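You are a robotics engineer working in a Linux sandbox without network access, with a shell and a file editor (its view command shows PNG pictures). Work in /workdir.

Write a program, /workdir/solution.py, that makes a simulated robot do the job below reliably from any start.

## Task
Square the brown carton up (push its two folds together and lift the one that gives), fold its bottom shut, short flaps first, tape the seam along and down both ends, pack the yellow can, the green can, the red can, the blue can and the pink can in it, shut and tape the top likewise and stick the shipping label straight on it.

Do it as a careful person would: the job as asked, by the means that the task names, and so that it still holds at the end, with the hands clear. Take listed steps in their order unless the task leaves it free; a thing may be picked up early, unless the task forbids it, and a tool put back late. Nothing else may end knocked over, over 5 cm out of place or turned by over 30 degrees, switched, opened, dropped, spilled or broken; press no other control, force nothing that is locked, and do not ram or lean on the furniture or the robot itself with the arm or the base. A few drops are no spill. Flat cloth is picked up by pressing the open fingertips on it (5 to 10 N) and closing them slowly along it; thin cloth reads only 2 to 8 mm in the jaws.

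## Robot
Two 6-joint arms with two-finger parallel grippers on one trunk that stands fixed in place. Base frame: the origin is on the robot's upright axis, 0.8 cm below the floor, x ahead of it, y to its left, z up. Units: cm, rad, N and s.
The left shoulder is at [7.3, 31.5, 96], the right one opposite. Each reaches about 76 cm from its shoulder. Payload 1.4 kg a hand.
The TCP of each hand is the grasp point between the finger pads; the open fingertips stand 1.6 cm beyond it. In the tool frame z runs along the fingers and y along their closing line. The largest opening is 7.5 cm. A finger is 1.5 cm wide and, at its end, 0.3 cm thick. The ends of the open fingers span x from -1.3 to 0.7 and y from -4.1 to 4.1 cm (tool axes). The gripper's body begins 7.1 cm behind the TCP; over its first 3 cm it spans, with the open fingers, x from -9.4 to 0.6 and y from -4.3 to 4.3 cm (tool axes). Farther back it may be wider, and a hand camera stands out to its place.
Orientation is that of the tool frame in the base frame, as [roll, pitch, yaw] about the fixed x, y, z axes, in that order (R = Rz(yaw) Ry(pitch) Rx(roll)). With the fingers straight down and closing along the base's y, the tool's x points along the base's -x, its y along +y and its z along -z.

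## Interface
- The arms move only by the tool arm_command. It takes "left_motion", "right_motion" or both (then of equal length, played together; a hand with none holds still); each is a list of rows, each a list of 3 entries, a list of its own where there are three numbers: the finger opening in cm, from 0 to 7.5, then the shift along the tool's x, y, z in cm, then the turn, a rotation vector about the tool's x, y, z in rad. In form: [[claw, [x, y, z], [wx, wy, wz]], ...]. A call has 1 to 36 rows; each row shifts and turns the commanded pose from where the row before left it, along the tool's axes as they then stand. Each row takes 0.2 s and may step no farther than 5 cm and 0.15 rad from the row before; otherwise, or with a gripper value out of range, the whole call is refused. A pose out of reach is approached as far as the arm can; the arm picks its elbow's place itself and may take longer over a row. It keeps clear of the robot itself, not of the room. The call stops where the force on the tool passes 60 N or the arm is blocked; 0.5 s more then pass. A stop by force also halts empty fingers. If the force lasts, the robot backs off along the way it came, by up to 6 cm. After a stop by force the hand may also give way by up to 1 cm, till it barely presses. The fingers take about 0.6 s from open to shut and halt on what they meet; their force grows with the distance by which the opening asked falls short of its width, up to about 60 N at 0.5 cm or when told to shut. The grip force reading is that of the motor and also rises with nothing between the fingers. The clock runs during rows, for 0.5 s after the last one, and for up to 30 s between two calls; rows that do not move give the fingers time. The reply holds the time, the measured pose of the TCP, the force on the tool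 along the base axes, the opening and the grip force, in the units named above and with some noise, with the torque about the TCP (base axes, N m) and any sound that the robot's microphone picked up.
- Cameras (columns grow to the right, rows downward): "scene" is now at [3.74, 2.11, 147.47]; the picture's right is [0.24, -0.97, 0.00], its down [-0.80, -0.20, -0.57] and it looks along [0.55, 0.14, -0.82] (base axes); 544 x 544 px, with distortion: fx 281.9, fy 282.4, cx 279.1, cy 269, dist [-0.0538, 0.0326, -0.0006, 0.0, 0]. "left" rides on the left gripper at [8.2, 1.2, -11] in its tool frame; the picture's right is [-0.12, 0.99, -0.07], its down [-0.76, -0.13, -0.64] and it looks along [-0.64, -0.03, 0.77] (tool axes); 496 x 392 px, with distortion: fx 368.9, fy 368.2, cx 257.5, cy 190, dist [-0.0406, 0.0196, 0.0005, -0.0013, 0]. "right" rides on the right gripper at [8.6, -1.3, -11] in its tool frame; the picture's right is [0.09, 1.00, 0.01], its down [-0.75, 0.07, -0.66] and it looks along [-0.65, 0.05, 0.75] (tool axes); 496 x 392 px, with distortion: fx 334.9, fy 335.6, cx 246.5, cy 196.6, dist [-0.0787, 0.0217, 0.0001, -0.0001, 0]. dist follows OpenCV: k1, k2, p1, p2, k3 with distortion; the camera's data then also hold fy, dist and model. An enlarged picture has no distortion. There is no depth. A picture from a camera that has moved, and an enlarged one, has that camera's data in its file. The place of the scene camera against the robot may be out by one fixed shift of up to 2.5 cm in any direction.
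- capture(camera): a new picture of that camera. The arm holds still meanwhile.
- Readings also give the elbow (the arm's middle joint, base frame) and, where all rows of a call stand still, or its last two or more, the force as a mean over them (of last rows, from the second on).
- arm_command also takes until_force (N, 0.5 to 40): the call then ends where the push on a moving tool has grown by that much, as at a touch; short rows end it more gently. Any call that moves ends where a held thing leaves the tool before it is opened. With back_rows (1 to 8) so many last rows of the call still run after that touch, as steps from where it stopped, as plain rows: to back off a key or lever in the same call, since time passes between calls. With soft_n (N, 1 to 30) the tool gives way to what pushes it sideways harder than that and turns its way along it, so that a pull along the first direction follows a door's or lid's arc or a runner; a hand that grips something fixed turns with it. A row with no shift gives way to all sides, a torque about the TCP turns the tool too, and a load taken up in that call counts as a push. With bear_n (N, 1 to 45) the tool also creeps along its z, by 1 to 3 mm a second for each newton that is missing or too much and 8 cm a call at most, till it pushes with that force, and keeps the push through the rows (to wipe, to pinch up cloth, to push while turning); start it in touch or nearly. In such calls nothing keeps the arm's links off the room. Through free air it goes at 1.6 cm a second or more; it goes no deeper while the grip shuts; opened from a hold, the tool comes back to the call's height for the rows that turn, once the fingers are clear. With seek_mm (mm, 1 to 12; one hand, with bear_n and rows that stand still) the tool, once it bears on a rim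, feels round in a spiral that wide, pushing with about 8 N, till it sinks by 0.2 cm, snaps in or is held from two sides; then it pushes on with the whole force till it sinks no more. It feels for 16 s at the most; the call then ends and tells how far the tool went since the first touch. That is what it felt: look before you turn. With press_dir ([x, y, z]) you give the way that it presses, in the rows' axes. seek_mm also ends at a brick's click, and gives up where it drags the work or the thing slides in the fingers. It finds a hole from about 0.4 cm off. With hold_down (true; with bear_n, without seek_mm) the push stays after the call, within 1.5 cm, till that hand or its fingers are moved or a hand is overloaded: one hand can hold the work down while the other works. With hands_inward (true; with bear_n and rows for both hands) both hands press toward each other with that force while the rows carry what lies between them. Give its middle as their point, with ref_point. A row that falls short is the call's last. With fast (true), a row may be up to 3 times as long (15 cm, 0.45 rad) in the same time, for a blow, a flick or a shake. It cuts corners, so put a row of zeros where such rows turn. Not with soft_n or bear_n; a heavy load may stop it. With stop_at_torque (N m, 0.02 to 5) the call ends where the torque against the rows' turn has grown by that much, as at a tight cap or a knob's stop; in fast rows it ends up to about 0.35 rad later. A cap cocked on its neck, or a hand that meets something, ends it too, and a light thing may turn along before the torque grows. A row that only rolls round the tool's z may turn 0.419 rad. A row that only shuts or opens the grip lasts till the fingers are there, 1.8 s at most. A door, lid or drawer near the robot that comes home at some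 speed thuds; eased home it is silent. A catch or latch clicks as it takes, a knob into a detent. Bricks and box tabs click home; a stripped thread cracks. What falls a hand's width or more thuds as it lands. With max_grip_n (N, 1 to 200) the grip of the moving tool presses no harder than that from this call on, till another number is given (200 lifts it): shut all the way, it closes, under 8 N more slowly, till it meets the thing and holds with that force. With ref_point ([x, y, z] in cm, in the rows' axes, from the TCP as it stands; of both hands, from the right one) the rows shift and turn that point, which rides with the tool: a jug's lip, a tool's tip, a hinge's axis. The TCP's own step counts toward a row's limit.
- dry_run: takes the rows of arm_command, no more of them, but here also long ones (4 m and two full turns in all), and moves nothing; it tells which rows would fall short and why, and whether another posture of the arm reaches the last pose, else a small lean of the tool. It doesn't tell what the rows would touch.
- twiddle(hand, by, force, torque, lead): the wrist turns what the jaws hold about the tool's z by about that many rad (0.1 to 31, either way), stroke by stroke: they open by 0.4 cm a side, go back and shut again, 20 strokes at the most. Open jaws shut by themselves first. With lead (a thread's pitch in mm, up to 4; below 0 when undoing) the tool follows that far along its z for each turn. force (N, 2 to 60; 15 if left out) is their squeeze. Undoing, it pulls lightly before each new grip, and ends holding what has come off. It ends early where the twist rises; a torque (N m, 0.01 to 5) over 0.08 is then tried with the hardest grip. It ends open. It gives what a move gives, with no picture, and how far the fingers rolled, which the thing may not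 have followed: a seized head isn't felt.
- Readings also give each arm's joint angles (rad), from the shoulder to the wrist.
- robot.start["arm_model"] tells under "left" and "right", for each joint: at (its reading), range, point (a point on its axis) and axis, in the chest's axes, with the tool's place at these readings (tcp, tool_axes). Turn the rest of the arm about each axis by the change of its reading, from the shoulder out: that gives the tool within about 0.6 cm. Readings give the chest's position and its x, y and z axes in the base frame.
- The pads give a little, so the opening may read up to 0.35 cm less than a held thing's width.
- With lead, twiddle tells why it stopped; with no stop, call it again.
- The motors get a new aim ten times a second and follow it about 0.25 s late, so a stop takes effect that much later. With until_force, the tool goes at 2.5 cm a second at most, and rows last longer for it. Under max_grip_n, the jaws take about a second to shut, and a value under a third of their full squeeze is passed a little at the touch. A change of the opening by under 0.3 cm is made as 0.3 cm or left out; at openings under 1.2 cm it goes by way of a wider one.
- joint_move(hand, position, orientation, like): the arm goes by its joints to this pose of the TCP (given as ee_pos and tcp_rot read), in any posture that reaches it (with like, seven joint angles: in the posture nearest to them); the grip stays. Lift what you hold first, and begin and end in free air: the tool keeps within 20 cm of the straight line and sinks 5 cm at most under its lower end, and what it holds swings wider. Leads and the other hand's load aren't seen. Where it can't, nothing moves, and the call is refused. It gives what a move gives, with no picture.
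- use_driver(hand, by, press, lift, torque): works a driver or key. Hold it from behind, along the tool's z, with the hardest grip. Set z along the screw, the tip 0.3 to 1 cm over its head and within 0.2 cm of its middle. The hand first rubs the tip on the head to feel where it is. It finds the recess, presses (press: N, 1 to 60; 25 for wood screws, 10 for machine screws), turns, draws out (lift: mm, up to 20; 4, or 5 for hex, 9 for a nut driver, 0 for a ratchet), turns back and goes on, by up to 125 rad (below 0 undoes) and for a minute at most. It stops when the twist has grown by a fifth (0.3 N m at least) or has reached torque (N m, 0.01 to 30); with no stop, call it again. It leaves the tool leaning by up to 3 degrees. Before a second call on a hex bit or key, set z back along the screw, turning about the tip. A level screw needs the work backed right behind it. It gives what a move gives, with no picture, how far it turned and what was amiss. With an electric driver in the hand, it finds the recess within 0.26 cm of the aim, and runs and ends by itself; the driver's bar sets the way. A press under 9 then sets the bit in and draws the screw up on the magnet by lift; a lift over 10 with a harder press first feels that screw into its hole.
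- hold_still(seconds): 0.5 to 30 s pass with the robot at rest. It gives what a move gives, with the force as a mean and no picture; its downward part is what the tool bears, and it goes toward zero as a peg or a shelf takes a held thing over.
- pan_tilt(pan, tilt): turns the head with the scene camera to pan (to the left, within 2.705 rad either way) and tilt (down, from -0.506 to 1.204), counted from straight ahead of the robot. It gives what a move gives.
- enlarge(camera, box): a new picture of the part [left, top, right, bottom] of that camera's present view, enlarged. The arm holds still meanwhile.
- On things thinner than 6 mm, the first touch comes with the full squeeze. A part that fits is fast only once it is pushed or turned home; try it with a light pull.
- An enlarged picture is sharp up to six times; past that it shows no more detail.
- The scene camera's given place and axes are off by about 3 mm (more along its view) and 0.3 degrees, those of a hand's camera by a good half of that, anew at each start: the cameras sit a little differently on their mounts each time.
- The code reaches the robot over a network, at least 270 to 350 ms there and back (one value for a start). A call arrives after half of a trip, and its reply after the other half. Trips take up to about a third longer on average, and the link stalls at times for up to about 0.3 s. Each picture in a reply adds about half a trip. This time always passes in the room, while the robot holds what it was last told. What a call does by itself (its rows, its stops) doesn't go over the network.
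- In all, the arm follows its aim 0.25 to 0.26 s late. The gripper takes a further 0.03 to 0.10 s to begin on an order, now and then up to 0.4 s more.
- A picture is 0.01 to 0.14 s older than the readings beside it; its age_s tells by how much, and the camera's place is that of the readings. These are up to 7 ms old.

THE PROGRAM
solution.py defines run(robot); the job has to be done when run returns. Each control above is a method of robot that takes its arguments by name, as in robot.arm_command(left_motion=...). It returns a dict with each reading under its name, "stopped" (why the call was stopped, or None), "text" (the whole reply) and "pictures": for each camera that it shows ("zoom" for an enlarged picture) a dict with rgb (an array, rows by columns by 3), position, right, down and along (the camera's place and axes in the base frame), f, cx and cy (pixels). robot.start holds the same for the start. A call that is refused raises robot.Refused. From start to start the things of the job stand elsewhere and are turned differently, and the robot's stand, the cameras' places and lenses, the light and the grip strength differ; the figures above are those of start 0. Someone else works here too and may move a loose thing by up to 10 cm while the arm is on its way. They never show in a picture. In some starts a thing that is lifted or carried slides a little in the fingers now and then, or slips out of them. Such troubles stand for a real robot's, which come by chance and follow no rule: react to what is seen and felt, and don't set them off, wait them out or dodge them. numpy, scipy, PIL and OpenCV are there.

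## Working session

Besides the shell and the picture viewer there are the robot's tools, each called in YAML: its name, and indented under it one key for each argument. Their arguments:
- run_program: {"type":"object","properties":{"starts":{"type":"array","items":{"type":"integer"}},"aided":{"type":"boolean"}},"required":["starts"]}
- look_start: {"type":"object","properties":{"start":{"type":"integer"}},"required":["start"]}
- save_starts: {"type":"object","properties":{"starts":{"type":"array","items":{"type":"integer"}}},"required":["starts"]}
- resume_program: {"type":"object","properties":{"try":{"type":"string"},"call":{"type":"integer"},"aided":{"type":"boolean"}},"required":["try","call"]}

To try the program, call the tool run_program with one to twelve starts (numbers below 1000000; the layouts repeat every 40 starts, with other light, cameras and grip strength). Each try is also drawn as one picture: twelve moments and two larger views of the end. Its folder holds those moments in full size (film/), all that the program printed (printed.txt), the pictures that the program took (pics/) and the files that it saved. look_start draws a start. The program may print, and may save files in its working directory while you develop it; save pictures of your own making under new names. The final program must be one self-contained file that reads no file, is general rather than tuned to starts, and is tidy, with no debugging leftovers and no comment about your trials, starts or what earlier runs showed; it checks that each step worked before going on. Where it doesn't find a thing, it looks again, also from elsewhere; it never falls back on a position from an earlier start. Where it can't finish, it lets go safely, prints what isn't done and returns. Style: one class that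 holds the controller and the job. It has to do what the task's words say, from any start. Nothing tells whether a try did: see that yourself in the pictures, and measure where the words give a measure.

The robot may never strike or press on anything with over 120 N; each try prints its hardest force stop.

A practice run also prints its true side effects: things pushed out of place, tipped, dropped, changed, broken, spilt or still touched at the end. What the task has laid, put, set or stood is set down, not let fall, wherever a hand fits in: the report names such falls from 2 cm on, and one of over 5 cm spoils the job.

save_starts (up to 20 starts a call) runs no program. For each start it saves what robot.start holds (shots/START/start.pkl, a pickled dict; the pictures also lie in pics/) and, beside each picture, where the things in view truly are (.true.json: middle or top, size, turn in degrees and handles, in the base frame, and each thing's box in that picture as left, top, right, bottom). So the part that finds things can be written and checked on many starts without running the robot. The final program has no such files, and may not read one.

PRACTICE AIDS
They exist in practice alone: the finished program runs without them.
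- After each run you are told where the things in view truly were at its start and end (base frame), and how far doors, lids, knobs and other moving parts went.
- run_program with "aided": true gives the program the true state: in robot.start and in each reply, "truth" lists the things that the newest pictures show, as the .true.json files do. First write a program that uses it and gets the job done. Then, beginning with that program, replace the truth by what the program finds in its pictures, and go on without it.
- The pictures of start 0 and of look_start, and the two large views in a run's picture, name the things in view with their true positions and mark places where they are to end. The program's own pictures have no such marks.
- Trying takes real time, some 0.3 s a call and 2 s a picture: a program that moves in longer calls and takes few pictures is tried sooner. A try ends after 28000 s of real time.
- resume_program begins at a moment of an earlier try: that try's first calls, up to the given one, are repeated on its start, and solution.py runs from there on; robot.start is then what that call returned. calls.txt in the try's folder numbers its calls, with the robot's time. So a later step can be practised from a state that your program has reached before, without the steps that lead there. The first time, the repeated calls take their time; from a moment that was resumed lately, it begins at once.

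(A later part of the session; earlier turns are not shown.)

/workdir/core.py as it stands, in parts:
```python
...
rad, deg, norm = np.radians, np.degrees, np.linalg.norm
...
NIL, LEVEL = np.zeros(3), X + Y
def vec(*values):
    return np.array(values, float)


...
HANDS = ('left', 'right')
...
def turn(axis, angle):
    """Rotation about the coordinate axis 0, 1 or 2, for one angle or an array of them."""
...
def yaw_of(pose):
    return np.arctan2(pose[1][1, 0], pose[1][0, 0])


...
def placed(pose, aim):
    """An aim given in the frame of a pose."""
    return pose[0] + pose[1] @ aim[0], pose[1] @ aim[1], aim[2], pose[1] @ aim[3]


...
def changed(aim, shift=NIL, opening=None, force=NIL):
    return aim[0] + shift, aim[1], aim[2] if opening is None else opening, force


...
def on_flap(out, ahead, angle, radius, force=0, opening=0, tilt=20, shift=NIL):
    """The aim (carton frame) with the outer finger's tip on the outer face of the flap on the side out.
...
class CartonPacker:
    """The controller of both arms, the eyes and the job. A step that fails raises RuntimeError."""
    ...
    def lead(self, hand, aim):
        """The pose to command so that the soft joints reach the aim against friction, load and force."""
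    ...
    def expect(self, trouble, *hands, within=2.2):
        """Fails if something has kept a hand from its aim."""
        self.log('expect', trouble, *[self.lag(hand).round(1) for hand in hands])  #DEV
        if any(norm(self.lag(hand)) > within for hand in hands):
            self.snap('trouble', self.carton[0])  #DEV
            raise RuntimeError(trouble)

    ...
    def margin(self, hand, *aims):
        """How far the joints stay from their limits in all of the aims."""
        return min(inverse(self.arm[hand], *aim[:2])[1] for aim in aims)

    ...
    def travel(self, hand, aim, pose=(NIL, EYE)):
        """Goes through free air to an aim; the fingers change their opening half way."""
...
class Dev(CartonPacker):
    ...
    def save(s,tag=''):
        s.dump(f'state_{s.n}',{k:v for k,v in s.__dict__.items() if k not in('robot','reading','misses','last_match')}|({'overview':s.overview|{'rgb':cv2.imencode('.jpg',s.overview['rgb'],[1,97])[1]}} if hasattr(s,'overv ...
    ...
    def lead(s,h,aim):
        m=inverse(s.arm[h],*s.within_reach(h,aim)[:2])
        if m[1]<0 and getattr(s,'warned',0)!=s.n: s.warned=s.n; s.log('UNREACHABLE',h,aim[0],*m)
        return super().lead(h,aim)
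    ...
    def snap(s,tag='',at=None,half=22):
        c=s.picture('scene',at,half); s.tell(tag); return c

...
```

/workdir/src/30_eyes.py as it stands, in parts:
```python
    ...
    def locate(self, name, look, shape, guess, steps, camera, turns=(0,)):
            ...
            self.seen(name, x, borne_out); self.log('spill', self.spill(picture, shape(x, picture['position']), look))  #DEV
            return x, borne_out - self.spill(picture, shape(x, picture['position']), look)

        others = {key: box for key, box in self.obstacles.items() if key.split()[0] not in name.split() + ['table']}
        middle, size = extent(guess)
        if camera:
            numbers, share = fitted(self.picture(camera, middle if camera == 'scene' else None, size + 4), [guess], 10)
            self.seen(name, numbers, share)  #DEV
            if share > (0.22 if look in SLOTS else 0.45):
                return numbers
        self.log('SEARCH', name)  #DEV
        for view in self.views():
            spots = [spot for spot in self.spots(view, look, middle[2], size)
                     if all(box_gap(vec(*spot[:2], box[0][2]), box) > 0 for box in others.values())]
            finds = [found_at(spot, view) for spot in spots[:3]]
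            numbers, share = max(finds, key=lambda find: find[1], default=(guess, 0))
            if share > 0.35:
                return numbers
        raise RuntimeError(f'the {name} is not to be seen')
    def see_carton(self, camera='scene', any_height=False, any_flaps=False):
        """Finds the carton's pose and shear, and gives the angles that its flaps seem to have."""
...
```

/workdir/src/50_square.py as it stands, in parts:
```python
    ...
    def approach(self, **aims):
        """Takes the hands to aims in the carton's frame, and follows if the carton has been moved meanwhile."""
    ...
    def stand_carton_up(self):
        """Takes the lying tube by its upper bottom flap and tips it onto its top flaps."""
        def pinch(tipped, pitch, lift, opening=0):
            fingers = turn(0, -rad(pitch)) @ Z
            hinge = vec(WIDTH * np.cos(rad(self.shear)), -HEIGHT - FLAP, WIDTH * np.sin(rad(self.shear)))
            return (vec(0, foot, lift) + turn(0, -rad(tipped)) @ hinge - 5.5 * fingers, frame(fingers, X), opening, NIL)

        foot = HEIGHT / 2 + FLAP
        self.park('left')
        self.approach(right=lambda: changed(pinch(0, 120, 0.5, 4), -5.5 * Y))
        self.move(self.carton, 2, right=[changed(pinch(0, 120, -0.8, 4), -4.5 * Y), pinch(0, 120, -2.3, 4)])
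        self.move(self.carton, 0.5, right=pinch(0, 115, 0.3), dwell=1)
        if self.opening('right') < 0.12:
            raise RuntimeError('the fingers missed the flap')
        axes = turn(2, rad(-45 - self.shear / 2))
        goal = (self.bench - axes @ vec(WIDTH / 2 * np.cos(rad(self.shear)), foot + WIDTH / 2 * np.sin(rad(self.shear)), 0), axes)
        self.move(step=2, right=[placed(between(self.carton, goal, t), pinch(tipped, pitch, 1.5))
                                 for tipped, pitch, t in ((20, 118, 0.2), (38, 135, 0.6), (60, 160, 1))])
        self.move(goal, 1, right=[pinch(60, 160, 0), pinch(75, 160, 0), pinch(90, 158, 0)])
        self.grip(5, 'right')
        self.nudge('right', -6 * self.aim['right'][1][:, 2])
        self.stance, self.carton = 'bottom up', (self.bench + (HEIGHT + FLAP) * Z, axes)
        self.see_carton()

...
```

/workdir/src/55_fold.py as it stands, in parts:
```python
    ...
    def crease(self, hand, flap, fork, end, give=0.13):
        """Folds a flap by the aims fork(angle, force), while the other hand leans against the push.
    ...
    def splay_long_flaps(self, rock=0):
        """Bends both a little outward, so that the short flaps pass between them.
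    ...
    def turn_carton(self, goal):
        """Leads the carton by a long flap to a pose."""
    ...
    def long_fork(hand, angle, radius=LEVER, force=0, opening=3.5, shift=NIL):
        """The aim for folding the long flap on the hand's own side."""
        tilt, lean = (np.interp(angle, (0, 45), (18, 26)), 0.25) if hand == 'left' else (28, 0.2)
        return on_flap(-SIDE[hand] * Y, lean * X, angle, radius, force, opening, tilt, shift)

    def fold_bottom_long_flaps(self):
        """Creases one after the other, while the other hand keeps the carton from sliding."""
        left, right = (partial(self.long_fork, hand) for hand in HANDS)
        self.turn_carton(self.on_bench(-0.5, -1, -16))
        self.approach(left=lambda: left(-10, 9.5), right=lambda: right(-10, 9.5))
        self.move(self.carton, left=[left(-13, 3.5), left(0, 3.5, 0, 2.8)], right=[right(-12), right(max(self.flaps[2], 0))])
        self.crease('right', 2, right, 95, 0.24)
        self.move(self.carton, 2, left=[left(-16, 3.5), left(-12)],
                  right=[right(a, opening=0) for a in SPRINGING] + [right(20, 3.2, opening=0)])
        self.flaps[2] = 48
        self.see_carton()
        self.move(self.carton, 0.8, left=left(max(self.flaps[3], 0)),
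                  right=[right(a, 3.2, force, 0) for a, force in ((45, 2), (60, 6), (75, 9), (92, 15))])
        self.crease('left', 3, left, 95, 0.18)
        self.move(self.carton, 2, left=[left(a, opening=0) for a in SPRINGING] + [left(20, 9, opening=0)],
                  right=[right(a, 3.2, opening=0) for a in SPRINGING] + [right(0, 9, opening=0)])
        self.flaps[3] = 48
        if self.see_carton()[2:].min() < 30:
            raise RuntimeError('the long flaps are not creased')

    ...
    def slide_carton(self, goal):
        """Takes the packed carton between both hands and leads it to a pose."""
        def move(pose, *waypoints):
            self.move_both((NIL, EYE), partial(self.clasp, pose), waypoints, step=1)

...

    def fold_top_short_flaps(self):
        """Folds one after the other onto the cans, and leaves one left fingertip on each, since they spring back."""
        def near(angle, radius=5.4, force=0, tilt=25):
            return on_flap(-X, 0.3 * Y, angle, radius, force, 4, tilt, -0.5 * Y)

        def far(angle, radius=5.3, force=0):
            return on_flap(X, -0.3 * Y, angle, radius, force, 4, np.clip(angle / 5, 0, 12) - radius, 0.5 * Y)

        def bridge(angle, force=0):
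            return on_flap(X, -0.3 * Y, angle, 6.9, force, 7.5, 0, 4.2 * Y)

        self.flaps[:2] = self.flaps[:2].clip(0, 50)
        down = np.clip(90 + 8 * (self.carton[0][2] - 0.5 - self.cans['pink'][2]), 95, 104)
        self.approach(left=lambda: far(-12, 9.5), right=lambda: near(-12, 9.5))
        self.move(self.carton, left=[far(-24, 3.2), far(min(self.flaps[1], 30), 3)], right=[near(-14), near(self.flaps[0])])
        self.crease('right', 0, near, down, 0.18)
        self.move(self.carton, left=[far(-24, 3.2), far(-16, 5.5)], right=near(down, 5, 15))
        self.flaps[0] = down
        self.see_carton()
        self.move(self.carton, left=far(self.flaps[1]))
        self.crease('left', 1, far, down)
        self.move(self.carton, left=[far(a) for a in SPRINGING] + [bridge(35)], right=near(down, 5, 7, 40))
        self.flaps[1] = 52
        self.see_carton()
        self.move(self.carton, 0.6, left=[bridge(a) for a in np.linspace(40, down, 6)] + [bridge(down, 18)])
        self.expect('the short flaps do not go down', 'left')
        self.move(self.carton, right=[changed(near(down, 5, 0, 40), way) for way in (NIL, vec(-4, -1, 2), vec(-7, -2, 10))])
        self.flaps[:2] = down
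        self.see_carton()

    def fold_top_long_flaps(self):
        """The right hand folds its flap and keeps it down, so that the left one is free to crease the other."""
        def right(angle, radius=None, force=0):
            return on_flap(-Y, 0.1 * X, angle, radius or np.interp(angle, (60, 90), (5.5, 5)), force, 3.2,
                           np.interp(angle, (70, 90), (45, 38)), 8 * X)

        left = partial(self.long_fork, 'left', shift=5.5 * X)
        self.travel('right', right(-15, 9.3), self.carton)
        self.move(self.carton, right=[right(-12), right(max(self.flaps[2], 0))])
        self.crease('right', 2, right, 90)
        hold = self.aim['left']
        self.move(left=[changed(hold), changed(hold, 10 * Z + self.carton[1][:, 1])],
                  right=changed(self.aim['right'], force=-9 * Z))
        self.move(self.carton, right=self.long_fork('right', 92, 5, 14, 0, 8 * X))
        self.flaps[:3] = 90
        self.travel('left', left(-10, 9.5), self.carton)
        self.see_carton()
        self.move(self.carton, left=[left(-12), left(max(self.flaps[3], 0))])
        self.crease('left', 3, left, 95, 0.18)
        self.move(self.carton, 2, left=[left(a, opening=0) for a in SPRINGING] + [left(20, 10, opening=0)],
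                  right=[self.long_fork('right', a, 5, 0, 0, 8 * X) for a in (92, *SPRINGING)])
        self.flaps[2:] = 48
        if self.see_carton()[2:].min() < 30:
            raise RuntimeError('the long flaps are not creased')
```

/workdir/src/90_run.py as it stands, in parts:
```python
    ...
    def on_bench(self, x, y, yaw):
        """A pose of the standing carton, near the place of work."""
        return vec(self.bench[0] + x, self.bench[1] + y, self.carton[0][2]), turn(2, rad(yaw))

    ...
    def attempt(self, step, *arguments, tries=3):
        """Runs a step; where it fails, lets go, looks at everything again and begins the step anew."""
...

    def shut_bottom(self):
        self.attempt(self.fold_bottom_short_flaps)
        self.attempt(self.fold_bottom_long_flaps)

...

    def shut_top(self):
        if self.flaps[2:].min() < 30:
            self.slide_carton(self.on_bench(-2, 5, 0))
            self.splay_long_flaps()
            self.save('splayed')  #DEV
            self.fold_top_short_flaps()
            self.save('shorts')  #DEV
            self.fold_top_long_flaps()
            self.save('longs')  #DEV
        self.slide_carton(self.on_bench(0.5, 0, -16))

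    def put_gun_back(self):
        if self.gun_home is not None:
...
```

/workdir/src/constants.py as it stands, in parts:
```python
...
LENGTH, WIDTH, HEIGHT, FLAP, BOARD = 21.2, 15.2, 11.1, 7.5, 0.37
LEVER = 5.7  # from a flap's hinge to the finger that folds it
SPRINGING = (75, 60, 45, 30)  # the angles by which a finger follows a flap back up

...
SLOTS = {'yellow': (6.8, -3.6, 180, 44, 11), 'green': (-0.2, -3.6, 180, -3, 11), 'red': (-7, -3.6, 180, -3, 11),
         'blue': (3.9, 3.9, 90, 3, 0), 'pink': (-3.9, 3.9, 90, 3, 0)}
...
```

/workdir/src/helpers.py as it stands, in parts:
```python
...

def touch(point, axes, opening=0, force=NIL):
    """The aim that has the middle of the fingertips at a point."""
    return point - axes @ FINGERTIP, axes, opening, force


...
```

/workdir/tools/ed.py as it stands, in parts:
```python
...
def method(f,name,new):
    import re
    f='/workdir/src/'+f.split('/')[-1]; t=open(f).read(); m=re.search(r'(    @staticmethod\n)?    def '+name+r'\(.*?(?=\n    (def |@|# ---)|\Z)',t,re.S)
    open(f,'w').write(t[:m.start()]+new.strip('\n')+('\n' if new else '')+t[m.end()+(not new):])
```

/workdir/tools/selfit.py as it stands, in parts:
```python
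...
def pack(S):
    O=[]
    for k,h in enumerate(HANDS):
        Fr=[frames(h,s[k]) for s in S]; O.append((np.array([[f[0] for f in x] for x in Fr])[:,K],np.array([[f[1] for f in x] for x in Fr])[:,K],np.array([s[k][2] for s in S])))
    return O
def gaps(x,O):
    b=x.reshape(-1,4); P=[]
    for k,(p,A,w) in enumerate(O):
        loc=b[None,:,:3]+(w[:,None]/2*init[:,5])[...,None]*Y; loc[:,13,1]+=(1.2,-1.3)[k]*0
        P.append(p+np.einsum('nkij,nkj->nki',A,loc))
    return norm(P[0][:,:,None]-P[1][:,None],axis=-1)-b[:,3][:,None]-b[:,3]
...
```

```bash
cd /workdir && cat > tools/hg.py <<'E'
import sys; sys.path.insert(0,"/workdir/tools"); from selfit import *
XF=np.load('/workdir/tools/selfit.npy')
def load(run,n):
    s=Dev.__new__(Dev); s.__dict__.update(pickle.load(open(f'/workdir/runs/{run}/state_{n}.pkl','rb'))); s.log=lambda *a:None; return s
def both(s,pose,l,r):
    "gap of commanded poses: ball model, pair, fitted model; margins"
    A=[placed(pose,a) for a in (l,r)]; C=[(*s.lead(h,a),a[2]) for h,a in zip(HANDS,A)]
    g=G(*C); i,j=np.unravel_index(g.argmin(),g.shape)
    return round(g.min(),1),N[i]+'-'+N[j],round(gaps(XF,pack([C]))[0][1:,1:].min(),1),*[round(s.margin(h,a),2) for h,a in zip(HANDS,A)]
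E
cat > /tmp/a.py <<'E'
import sys; sys.path.insert(0,"/workdir/tools"); from hg import *
near=lambda angle, radius=5.4, force=0, tilt=25: on_flap(-X, 0.3 * Y, angle, radius, force, 4, tilt, -0.5 * Y)
far=lambda angle, radius=5.3, force=0: on_flap(X, -0.3 * Y, angle, radius, force, 4, np.clip(angle / 5, 0, 12) - radius, 0.5 * Y)
bridge=lambda angle, force=0: on_flap(X, -0.3 * Y, angle, 6.9, force, 7.5, 0, 4.2 * Y)
right=lambda angle, radius=None, force=0,x=8: on_flap(-Y, 0.1 * X, angle, radius or np.interp(angle, (60, 90), (5.5, 5)), force, 3.2,np.interp(angle, (70, 90), (45, 38)), x * X)
for run,n,m in (('095_start148',422,422),('095_start121',396,417),('095_start131',427,448)):
    s=load(run,n); print(run,s.carton[0],deg(yaw_of(s.carton)))
    print('  approach',*both(s,s.carton,far(-12,9.5),near(-12,9.5)))
    print('  near down',*both(s,s.carton,far(0,3),near(100,5,15)),'| far down',*both(s,s.carton,far(100,force=5),near(100,5,15)),'| bridge',*both(s,s.carton,bridge(100,18),near(100,5,7,40)))
    s=load(run,m)
    for x in (8,4,0,-4): print('  x',x,*[f'| {a}: '+' '.join(map(str,both(s,s.carton,bridge(100,18),right(a,force=6,x=x)))) for a in (0,40,90)])
E
python3 /tmp/a.py
```

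```text
095_start148 [40.08  5.04 84.68] -3.265859432245693
  approach -0.5 elbow-wristm 7.4 0.19 0.77
  near down 9.3 b1-wristm 10.2 0.35 1.17 | far down 6.0 b1-wristm 6.8 0.41 1.17 | bridge 4.1 f3-b2 3.9 0.72 1.06
  x 8 | 0: 2.8 wristm-tip 2.5 0.72 0.82 | 40: 2.0 wristm-f2 2.9 0.72 0.76 | 90: 5.6 wristm-b1 4.7 0.72 0.72
  x 4 | 0: 2.7 wristm-tip 2.8 0.72 0.89 | 40: 0.2 b2-tip 0.3 0.72 0.92 | 90: 4.6 b2-b1 3.9 0.72 1.03
  x 0 | 0: 4.2 b2-tip 4.4 0.72 0.9 | 40: 0.0 b2-tip 2.8 0.72 0.94 | 90: 4.4 b2-b1 3.8 0.72 1.06
  x -4 | 0: 4.1 b2-tip 2.9 0.72 0.93 | 40: -0.0 b2-tip 0.2 0.72 0.97 | 90: 4.3 b2-b1 2.7 0.72 1.08
095_start121 [39.12  4.93 85.93] 6.25669912282859
  approach 3.7 elbow-wristm 8.8 0.27 0.8
  near down 9.8 b1-wristm 10.5 0.45 1.12 | far down 6.6 b1-wristm 7.3 0.47 1.12 | bridge 4.8 f3-b2 4.6 0.75 0.91
  x 8 | 0: 1.7 wristm-tip 1.5 0.76 0.52 | 40: 0.9 wristm-f2 2.1 0.76 0.51 | 90: 4.6 wristm-b1 4.6 0.76 0.51
  x 4 | 0: 1.9 wristm-tip 2.1 0.76 0.8 | 40: -0.1 b2-tip 0.7 0.76 0.84 | 90: 4.7 wristm-b1 4.6 0.76 0.89
  x 0 | 0: 4.3 b2-tip 4.1 0.76 0.82 | 40: -0.1 b2-tip 2.2 0.76 0.86 | 90: 4.3 wristm-wristm 3.3 0.76 0.98
  x -4 | 0: 4.8 b2-tip 3.5 0.76 0.84 | 40: 0.7 b2-tip 0.0 0.76 0.88 | 90: 4.4 wristm-wristm 3.3 0.76 1.0
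095_start131 [38.84  4.94 84.84] 0.7219268218648373
  approach 1.1 elbow-wristm 9.5 0.22 0.8
  near down 10.9 b1-wristm 11.7 0.39 1.14 | far down 7.7 b1-wristm 8.5 0.45 1.14 | bridge 5.1 f3-f2 5.0 0.75 0.97
  x 8 | 0: 2.1 wristm-tip 2.0 0.8 0.84 | 40: 1.2 wristm-f2 2.2 0.8 0.87 | 90: 4.8 wristm-b1 4.2 0.8 0.93
  x 4 | 0: 2.2 wristm-tip 2.4 0.8 0.85 | 40: -0.3 b2-tip 0.4 0.8 0.89 | 90: 4.3 b2-b1 4.1 0.8 1.01
  x 0 | 0: 3.8 b2-tip 4.0 0.8 0.87 | 40: -0.3 b2-tip 2.2 0.8 0.91 | 90: 3.7 wristm-wristm 3.2 0.8 1.03
  x -4 | 0: 4.2 b2-tip 3.0 0.8 0.89 | 40: 0.4 b2-tip 0.2 0.8 0.94 | 90: 4.1 wristm-wristm 3.0 0.8 1.0
```

```bash
cd /workdir && rm -f /tmp/m.jpg; cat tools/ov.py; S=520 C=3 python3 tools/ov.py 095_start127 402 416 420; cp /tmp/m.jpg /tmp/m1.jpg;  S=520 C=3 python3 tools/ov.py 095_start121 399 406 414; python3 -c "
import cv2,numpy as np; cv2.imwrite('/tmp/m.jpg',np.vstack([cv2.imread('/tmp/m1.jpg'),cv2.imread('/tmp/m.jpg')]))"
```

```text
# ov.py run n n.. : pictures with modelled fingertips and carton edges
import sys; sys.path.insert(0,"/workdir/tools"); from o import *
ims=[]; run=None
for n in sys.argv[1:]:
    if 'start' in n: run=n; continue
    c=loadp(run,int(n)); s=offline(c); im=np.uint8(255*(c['rgb'][...,::-1]/255.)**0.6)
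    for h in HANDS:
        p,ax=s.pose(h); draw(im,c,[p+ax@vec(0,k*c['w'][h]/2,z) for k in(-1,1) for z in (1.6,0.6,-0.4,-1.4)],(0,255,255),1)
    if s.table: 
        for pts,_ in cshape(s)(np.r_[s.carton[0],yaw_of(s.carton),s.shear,s.flaps],c['position']): draw(im,c,pts,(0,255,0),1)
    cv2.putText(im,run[-2:]+' '+n,(5,20),0,.6,(0,255,255),1); ims.append(im)
k=int(os.environ.get('S',520)); sheet(ims,min(len(ims),int(os.environ.get('C',3))),(k,k))
```

View /tmp/m.jpg

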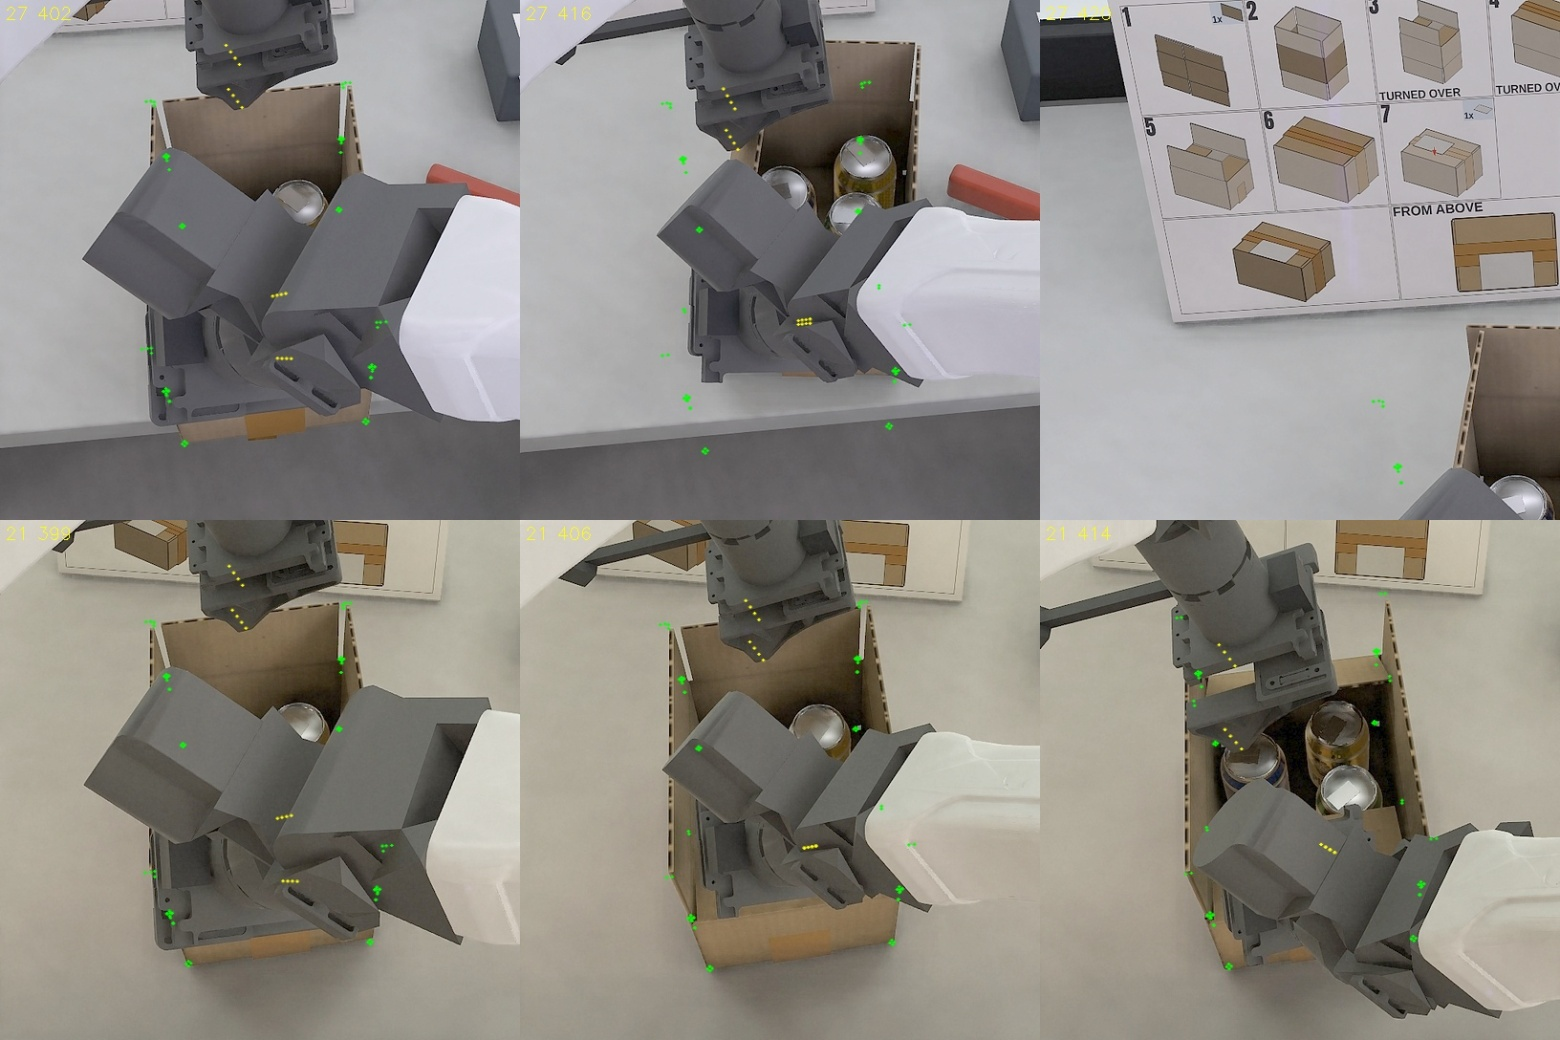

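```bash
cd /workdir && cat > /tmp/a.py <<'E'
import sys; sys.path.insert(0,"/workdir/tools"); from hg import *
s=load('095_start148',422)
def worst(c,pairs):
    R=[both(s,(vec(c[0]+dx,c[1]+dy,z),turn(2,rad(c[2]+da))),l,r) for dx,dy,z,da in product((-2,3.5),(0,),(84.5,86.3),(-5,5)) for l,r in pairs]
    w=min(R); return f'{w[0]} {w[1]} fit {min(r[2] for r in R)} m {min(r[3] for r in R)} {min(r[4] for r in R)}'
V=lambda a,f:changed(a,force=-f*Z)
for c in ((39,5,0),(39,5,5),(39,3,5),(39,7,5)):
    print(c)
    for k,t in ((0.3,25),(0.45,25),(0.45,18)):
        near=lambda angle, radius=5.4, force=0, tilt=t: on_flap(-X, k * Y, angle, radius, force, 4, tilt, 0 * Y)
        far=lambda angle, radius=5.3, force=0: on_flap(X, -0.3 * Y, angle, radius, force, 4, np.clip(angle / 5, 0, 12) - radius, 0 * Y)
        print('  near lean',k,t,worst(c,[(far(-12,9.5),near(-12,9.5)),(far(-24,3.2),near(-14))]))
c=(39,5,5)
for k,y in ((0.3,4.2),(0.45,3.2),(0.6,2.2)):
    bridge=lambda angle, force=0: V(on_flap(X, -k * Y, angle, 6.9, force, 7.5, 0, y * Y),force)
    near=lambda angle, radius=5.4, force=0, tilt=t: V(on_flap(-X, 0.45 * Y, angle, radius, force, 4, tilt, -0.5 * Y),force)
    print('bridge',k,worst(c,[(bridge(a,f),near(100,5,7,40)) for a,f in ((40,0),(70,0),(100,18))]))
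    for x,t,o,le in ((0,45,3.2,0.1),(0,55,3.2,0.1),(0,45,2.4,0.1),(0,38,3.2,0.1),(0,45,3.2,0.3)):
        right=lambda angle, force=0: on_flap(-Y, le * X, angle, np.interp(angle, (60, 90), (5.5, 5)), force, o,np.interp(angle, (70, 90), (t, 38)), x * X)
        print('   ',x,t,o,le,worst(c,[(changed(bridge(100),force=-18*Z-right(a,7)[3]*LEVEL),right(a,7)) for a in (0,20,40,55,70,90)]))
E
python3 /tmp/a.py
```

```text
(39, 5, 0)
  near lean 0.3 25 -1.8 elbow-wristm fit 4.4 m -0.11 0.67
  near lean 0.45 25 1.0 elbow-wristm fit 5.2 m -0.11 0.86
  near lean 0.45 18 0.6 f9-wristm fit 3.4 m -0.11 0.78
(39, 5, 5)
  near lean 0.3 25 0.2 elbow-wristm fit 5.2 m -0.06 0.72
  near lean 0.45 25 3.0 elbow-wristm fit 6.0 m -0.06 0.9
  near lean 0.45 18 2.1 f9-wristm fit 4.3 m -0.06 0.8
(39, 3, 5)
  near lean 0.3 25 1.5 elbow-wristm fit 5.0 m -0.14 0.74
  near lean 0.45 25 3.8 f9-wristm fit 6.0 m -0.14 0.87
  near lean 0.45 18 2.9 f14-wristm fit 4.5 m -0.14 0.81
(39, 7, 5)
  near lean 0.3 25 -0.8 elbow-wristm fit 5.4 m 0.01 0.7
  near lean 0.45 25 2.0 elbow-wristm fit 6.0 m 0.01 0.88
  near lean 0.45 18 1.4 f9-wristm fit 4.2 m 0.01 0.78
bridge 0.3 2.3 f3-b2 fit 1.0 m 0.34 0.7
    0 45 3.2 0.1 -1.5 b2-tip fit 0.6 m 0.64 0.66
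    0 55 3.2 0.1 -0.9 b2-tip fit 1.9 m 0.64 0.62
    0 45 2.4 0.1 -1.0 b2-tip fit 1.3 m 0.64 0.67
    0 38 3.2 0.1 -2.0 b2-tip fit -0.3 m 0.64 0.57
    0 45 3.2 0.3 -1.2 b2-tip fit 0.8 m 0.64 0.88
bridge 0.45 2.4 f3-b2 fit 0.7 m 0.43 0.7
    0 45 3.2 0.1 -0.7 b2-tip fit 1.5 m 0.73 0.66
    0 55 3.2 0.1 0.0 b2-tip fit 1.2 m 0.73 0.62
    0 45 2.4 0.1 0.0 b2-tip fit 1.1 m 0.73 0.67
    0 38 3.2 0.1 -1.2 b2-tip fit 1.1 m 0.73 0.57
    0 45 3.2 0.3 -0.3 b2-tip fit 1.8 m 0.73 0.88
bridge 0.6 2.5 f3-b2 fit 0.7 m 0.52 0.7
    0 45 3.2 0.1 0.0 b2-tip fit 1.0 m 0.82 0.66
    0 55 3.2 0.1 0.7 b2-tip fit 0.9 m 0.82 0.62
    0 45 2.4 0.1 0.7 b2-tip fit 0.9 m 0.82 0.67
    0 38 3.2 0.1 -0.5 b2-tip fit 1.1 m 0.82 0.57
    0 45 3.2 0.3 0.3 b2-tip fit 1.4 m 0.82 0.88
```

```bash
cd /workdir && sed -i '/^for c in ((39,5,0)/,$d' /tmp/a.py && cp /tmp/a.py /tmp/base.py && cat >> /tmp/a.py <<'E'
c=(39,5,4)
for k,y,f in ((0.55,2.6,14),(0.55,2.6,18),(0.7,1.8,14)):
    bridge=lambda angle, force=0: V(on_flap(X, -k * Y, angle, 6.9, force, 7.5, 0, y * Y),force)
    print('bridge',k,f)
    for x,t,o,le in ((0,48,3.2,0.25),(0,28,3.5,0.2),(2,48,3.2,0.25),(-2,48,3.2,0.25)):
        right=lambda angle, force=0: on_flap(-Y, le * X, angle, np.interp(angle, (60, 90), (5.5, 5)), force, o,np.interp(angle, (70, 90), (t, 38)), x * X)
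        print('   ',x,t,o,le,worst(c,[(changed(bridge(100),force=-f*Z-right(a,7)[3]*LEVEL),right(a,7)) for a in (0,20,40,55,70,90)]))
LF=CartonPacker.long_fork
for xl,xr,rr,t in ((5.5,8,5,28),(0,0,3.2,28),(0,0,5,28),(0,0,5,38),(0,0,4,45),(0,0,5,48)):
    hold=on_flap(-Y,0.25*X,92,rr,14,0,t,xr*X)
    print(xl,xr,rr,t,worst(c,[(LF('left',a,force=7,shift=xl*X),changed(hold,force=-14*Z-LF('left',a,force=7)[3]*LEVEL)) for a in (0,20,40,55,70,95)]))
hold=LF('right',92,3.2,15,0)
print('bottom',[both(s,(vec(40.5,-1,92.6),turn(2,rad(-16))),LF('left',a,force=7),changed(hold,force=-15*Z-LF('left',a,force=7)[3]*LEVEL))[:3] for a in (20,55,70,95)])
E
python3 /tmp/a.py
```

```text
bridge 0.55 14
    0 48 3.2 0.25 0.2 b2-tip fit 1.7 m 0.78 0.81
    0 28 3.5 0.2 -1.8 b2-tip fit -0.3 m 0.78 0.64
    2 48 3.2 0.25 -0.2 b2-tip fit -0.2 m 0.78 0.81
    -2 48 3.2 0.25 0.1 b2-tip fit 1.4 m 0.78 0.82
bridge 0.55 18
    0 48 3.2 0.25 0.3 b2-tip fit 1.3 m 0.78 0.81
    0 28 3.5 0.2 -1.6 b2-tip fit 0.5 m 0.78 0.64
    2 48 3.2 0.25 -0.0 b2-tip fit -0.2 m 0.78 0.81
    -2 48 3.2 0.25 0.2 b2-tip fit 1.6 m 0.78 0.82
bridge 0.7 14
    0 48 3.2 0.25 1.0 b2-tip fit 1.3 m 0.86 0.81
    0 28 3.5 0.2 -1.1 b2-tip fit 0.3 m 0.86 0.64
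    2 48 3.2 0.25 0.7 b2-tip fit -0.6 m 0.86 0.81
    -2 48 3.2 0.25 0.9 b2-tip fit 1.4 m 0.86 0.82
5.5 8 5 28 1.1 tip-b1 fit 0.5 m 0.57 0.22
0 0 3.2 28 3.9 tip-b1 fit 2.1 m 0.68 0.95
0 0 5 28 2.3 tip-b1 fit 0.4 m 0.68 0.95
0 0 5 38 4.3 tip-b1 fit 2.3 m 0.68 1.02
0 0 4 45 6.5 tip-b1 fit 4.4 m 0.68 0.9
0 0 5 48 6.1 tip-b1 fit 4.0 m 0.68 0.86
bottom [(np.float64(4.4), 'tip-b1', np.float64(2.7)), (np.float64(4.4), 'tip-b1', np.float64(2.7)), (np.float64(5.7), 'f1-b1', np.float64(4.5)), (np.float64(9.9), 'b2-wristm', np.float64(10.8))]
```

```bash
cd /workdir
cat > /tmp/e.py <<'E'
import sys; sys.path.insert(0,'tools'); from ed import *
F='src/55_fold.py'
method(F,'fold_bottom_long_flaps','''    def fold_first_bottom_long_flap(self):
        """The right hand creases its flap while the left one keeps the carton from sliding."""
        if self.flaps[2] > CREASED:
            return
        left, right = (partial(self.long_fork, hand) for hand in HANDS)
        self.approach(left=lambda: left(-10, 9.5), right=lambda: right(-10, 9.5))
        self.move(self.carton, left=[left(-13, 3.5), left(0, 3.5, 0, 2.8)], right=[right(-12), right(max(self.flaps[2], 0))])
        self.crease('right', 2, right, 95, 0.24)
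        self.move(self.carton, 2, left=[left(-16, 3.5), left(-10, 9.5)], right=self.letting_up('right'))
        self.flaps[2] = 48

    def letting_up(self, hand, radius=LEVER):
        """The aims by which a hand lets its long flap spring back, and leaves it."""
        return [self.long_fork(hand, a, radius, 0, 0) for a in SPRINGING] + [self.long_fork(hand, 10, 9, 0, 0)]

    def fold_last_long_flap(self):
        """The left hand creases its flap while the right one presses the other down, which keeps the carton there."""
        if self.flaps[3] > CREASED:
            return
        left, right = (partial(self.long_fork, hand) for hand in HANDS)
        self.approach(left=lambda: left(-10, 9.5), right=lambda: right(10, 9, 0, 0))
        self.move(self.carton, left=left(-12), right=right(20, 3.2, 0, 0))
        self.move(self.carton, 0.8, left=left(max(self.flaps[3], 0)),
                  right=[right(a, 3.2, force, 0) for a, force in ((45, 2), (60, 6), (75, 9), (91, 15))])
        self.crease('left', 3, left, 95, 0.18)
        self.move(self.carton, 2, left=self.letting_up('left'), right=self.letting_up('right', 3.2))
        self.flaps[3] = 48
        if self.see_carton()[2:].min() < CREASED:
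            raise RuntimeError('the long flaps are not creased')
''')
method(F,'fold_top_short_flaps','''    def fold_top_short_flaps(self):
        """Folds one after the other onto the cans, and leaves one left fingertip on each, since they spring back."""
        def near(angle, radius=5.4, force=0, tilt=25):
            return on_flap(-X, 0.45 * Y, angle, radius, force, 4, tilt)

        def far(angle, radius=5.3, force=0):
            return on_flap(X, -0.3 * Y, angle, radius, force, 4, np.clip(angle / 5, 0, 12) - radius)

        def bridge(angle):
            return on_flap(X, -0.55 * Y, angle, 6.9, 0, 7.5, 0, 2.5 * Y)

        self.flaps[:2] = self.flaps[:2].clip(0, 50)
        down = np.clip(90 + 8 * (self.carton[0][2] - 0.5 - self.cans['pink'][2]), 95, 104)
        self.approach(left=lambda: far(-12, 9.5), right=lambda: near(-12, 9.5))
        self.move(self.carton, left=[far(-24, 3.2), far(min(self.flaps[1], 30), 3)], right=[near(-14), near(self.flaps[0])])
        self.crease('right', 0, near, down, 0.18)
        self.move(self.carton, left=[far(-24, 3.2), far(-16, 5.5)], right=pressing(near(down, 5), 17))
        self.flaps[0] = down
        self.see_carton()
        self.move(self.carton, left=far(self.flaps[1]))
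        self.crease('left', 1, far, down)
        self.move(self.carton, left=[far(a) for a in SPRINGING] + [bridge(35)], right=pressing(near(down, 5, 0, 40), 7))
        self.flaps[1] = 52
        self.see_carton()
        self.move(self.carton, 0.6, left=[bridge(a) for a in np.linspace(40, down, 6)] + [pressing(bridge(down), 17)])
        self.expect('the short flaps do not go down', 'left')
        self.move(self.carton, right=[changed(near(down, 5, 0, 40), way) for way in (NIL, vec(-4, -1, 2), vec(-7, -2, 10))])
        self.flaps[:2] = down
        self.see_carton()
''')
method(F,'fold_top_long_flaps','''    def fold_first_top_long_flap(self):
        """Once it is creased, it keeps the short flaps down, so that the left hand can leave them."""
        def right(angle, radius=None, force=0):
            return on_flap(-Y, 0.25 * X, angle, radius or np.interp(angle, (60, 90), (5.5, 5)), force, 3.2,
                           np.interp(angle, (70, 90), (50, 38)))

        self.travel('right', right(-15, 9.3), self.carton)
        self.move(self.carton, right=[right(-12), right(max(self.flaps[2], 0))])
        self.crease('right', 2, right, 92)
        self.snap('long', self.carton[0])  #DEV
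        hold = self.aim['left']
        self.move(left=[changed(hold), changed(hold, 10 * Z + 3 * self.carton[1][:, 1])], right=pressing(self.aim['right'], 9))
        self.move(self.carton, right=self.letting_up('right', 5))
        self.flaps[:3] = 90, 90, 48
        self.see_carton()
''')
sub('src/helpers.py','def touch(','''def pressing(aim, force):
    return changed(aim, force=-force * Z)


def touch(''')
sub('src/constants.py','SPRINGING =','CREASED = 30  # the least angle at which a flap rests that has been folded\nSPRINGING =')
R='src/90_run.py'
method(R,'shut_bottom','''    def fold_bottom_long_flaps(self):
        self.turn_carton(self.on_bench(-0.5, -1, -16))
        self.fold_first_bottom_long_flap()
        self.fold_last_long_flap()

    def shut_bottom(self):
        self.attempt(self.fold_bottom_short_flaps)
        self.attempt(self.fold_bottom_long_flaps)
''')
method(R,'shut_top','''    def shut_top(self):
        if self.flaps[2] < CREASED:
            self.slide_carton(self.on_bench(-2, 5, 3))
            self.splay_long_flaps()
            self.save('splayed')  #DEV
            self.fold_top_short_flaps()
            self.save('shorts')  #DEV
            self.fold_first_top_long_flap()
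            self.save('long')  #DEV
        self.slide_carton(self.on_bench(0.5, 0, -16))
        self.fold_last_long_flap()
''')
sub('src/30_eyes.py','''            if share > (0.22 if look in SLOTS else 0.45):
                return numbers
''','''            if share > (0.45 if look in ('tape', 'black') else 0.22):
                return numbers
            if name == 'carton':
                raise RuntimeError('the carton is not where it was')
''')
sub('src/50_square.py','''        foot = HEIGHT / 2 + FLAP
''','''        if self.stance != 'lying':
            return
        foot = HEIGHT / 2 + FLAP
''')
E
python3 /tmp/e.py; cat x/full.py; cat > x/t.py <<'E'
def job(s):
    s.attempt(s.shut_top); s.snap('end',s.carton[0])
E
python3 tools/b.py x/t.py 095_start130 474; echo; awk '/CHECKPOINT fold_bottom_short/{f=1} f{print} f&&/TROUBLE/{c++; if(c==2)exit}' runs/095_start120/log.txt | cut -c1-190
```

```text
def job(s):
    if 'FAKE' in globals(): s.calibrate=lambda:(s.park(*HANDS),setattr(s,'overview',s.picture()))
    s.work()
if 'FAKE' in globals(): exec(open('/workdir/x/fakestubs.py').read())

[185] CHECKPOINT fold_bottom_short_flaps  t 352.6
[188] see carton [ 39.2  -0.2  93.7 -90.   89.    0.    0.    0.    0. ] 0.93 T bb3 bt1 lw89
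[192] splayed TRUE babo=-12 frbo=-13 frto=2 lewa=85 ([30.9, 0.1, 87.8], -91.0, 82) [37.8, -0.1, 93.8]
[198] see carton [ 39.6  -0.2  93.7 -91.   87.    0.    0.   -3.   -3. ] 0.96 T bb-2 fb-1 lw86
[199] expect a short flap does not fold [-0.   0.2  0. ] [ 0.2 -0.4 -0.1]
[202] see carton [ 39.6  -0.4  93.7 -91.   88.   52.   50.   -3.   -3. ] 0.92 T bb-2 fb-2 lb52 lw87 rb53
[203] expect a short flap does not go down [ 1.7 -1.3  3.1] [1.8 1.4 3.2]
[204] trouble TRUE babo=-2 frbo=-2 lebo=86 lewa=87 ribo=86 ([34.6, -0.2, 87.8], -91.0, 90) [42.3, -0.3, 92.7]
[204] TROUBLE a short flap does not go down
[213] SEARCH carton
[215] see carton [ 39.1   0.2  93.7 -98.   89.   51.   50.   -6.    1. ] 0.97 T 
[215] spill 0.02
[216] see carton [42.5 -3.3 93.7 -8.  88.  -8.  42.  97.  27. ] 0.98 T 
[216] spill 0.03
[217] see carton [ 41.4  -2.3  93.7  -6.   89.   -8.   35.   97.  -15. ] 0.98 T 
[217] CHECKPOINT fold_bottom_short_flaps  t 421.6
[218] LEANT 22.92
[219] see carton [41.4 -3.  93.7 -8.  90.  -8.  42.  97.  24. ] 0.85 T bb-2 fb-1 lb52 lw89 rb53
[220] LEANT 22.92
[221] TROUBLE the fingers missed a flap
```

resume_program:
  try: "095_start130"
  call: 474
  aided: true

```text
start 130: the program ran to its end; ended at 1183 s after 71 calls; force stops 0; side effects: none; picture: runs/097_start130/film.png
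truly, at the start (base frame, cm): brown carton middle [35.3, 6.3, 74.7], turned -106.0 degrees; yellow can middle [48.3, 29.4, 78.7], turned -94.0 degrees; brown carton inside top [30.5, 7.7, 82.4], turned -106.0 degrees; green can middle [35.8, 22.8, 78.7], turned -119.0 degrees; red can middle [61.5, 20.9, 78.7], turned 72.0 degrees; blue can middle [52.0, 38.3, 78.7], turned 172.0 degrees; pink can middle [39.4, 46.6, 78.7], turned 101.0 degrees; shipping label middle [45.6, -38.4, 82.0], turned -56.0 degrees; brown carton back bottom flap middle [22.0, -5.5, 75.6], turned to 0.0 degrees (shut 90.0, open 0.0); brown carton back wall middle [31.0, -8.1, 75.6], turned to 178.0 degrees (shut 90.0, open 0.0); brown carton front bottom flap middle [26.3, 8.9, 74.7], turned to 0.0 degrees (shut 90.0, open 0.0); brown carton left bottom flap middle [27.5, 11.7, 75.4], turned to 0.0 degrees (shut 90.0, open 0.0); brown carton left wall middle [36.1, 9.1, 75.4], turned to 2.0 degrees (shut 90.0, open 0.0); brown carton back top flap middle [40.0, -10.8, 75.6], turned to 0.0 degrees (shut 90.0, open 0.0); brown carton front top flap middle [44.3, 3.6, 74.7], turned to 0.0 degrees (shut 90.0, open 0.0); brown carton left top flap middle [44.7, 6.6, 75.4], turned to 0.0 degrees (shut 90.0, open 0.0)
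truly, at the end (base frame, cm): brown carton middle [40.7, -7.4, 80.3], turned 165.0 degrees; yellow can middle [47.7, -4.2, 79.4], turned 174.0 degrees; brown carton inside top [42.6, 0.0, 75.3], turned 165.0 degrees; green can middle [41.2, -3.3, 79.0], turned 123.0 degrees; red can middle [34.2, -1.4, 79.4], turned 148.0 degrees; blue can middle [46.5, 2.9, 79.4], turned 103.0 degrees; pink can middle [38.9, 4.7, 79.4], turned 37.0 degrees; shipping label middle [45.6, -38.4, 82.0], turned -56.0 degrees; brown carton back top flap middle [43.2, 4.9, 88.4], turned to 48.6 degrees (shut 90.0, open 0.0); brown carton front top flap middle [41.4, -4.4, 88.1], turned to 52.7 degrees (shut 90.0, open 0.0); brown carton right top flap middle [35.7, 2.0, 85.5], turned to 88.7 degrees (shut 90.0, open 0.0); brown carton left top flap middle [48.9, -1.8, 85.5], turned to 88.8 degrees (shut 90.0, open 0.0); brown carton back wall middle [43.9, 7.6, 80.3], turned to 92.6 degrees (shut 90.0, open 0.0); brown carton right wall middle [31.9, 2.8, 80.3], turned to 87.4 degrees (shut 90.0, open 0.0); brown carton left wall middle [52.6, -2.6, 80.3], turned to 87.4 degrees (shut 90.0, open 0.0); brown carton front bottom flap middle [41.6, -3.7, 74.7], turned to 90.0 degrees (shut 90.0, open 0.0)
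truly, parts that move: brown carton back bottom flap turns from 90 (shut) to 0 (open) degrees: 0 at the start, -12.5 to 90.5 on the way, 90 at the end; brown carton back wall turns from 90 (shut) to 0 (open) degrees: 178 at the start, 45 to 178 on the way, 92.6 at the end; brown carton front bottom flap turns from 90 (shut) to 0 (open) degrees: 0 at the start, -13.4 to 90.5 on the way, 90 at the end; brown carton left bottom flap turns from 90 (shut) to 0 (open) degrees: 0 at the start, -0.1 to 162.5 on the way, 89.7 at the end; brown carton left wall turns from 90 (shut) to 0 (open) degrees: 2 at the start, 2 to 135 on the way, 87.4 at the end; brown carton back top flap turns from 90 (shut) to 0 (open) degrees: 0 at the start, -13.2 to 90.3 on the way, 48.6 at the end; brown carton front top flap turns from 90 (shut) to 0 (open) degrees: 0 at the start, -13.2 to 90.6 on the way, 52.7 at the end; brown carton left top flap turns from 90 (shut) to 0 (open) degrees: 0 at the start, -1.3 to 103.4 on the way, 88.8 at the end
```

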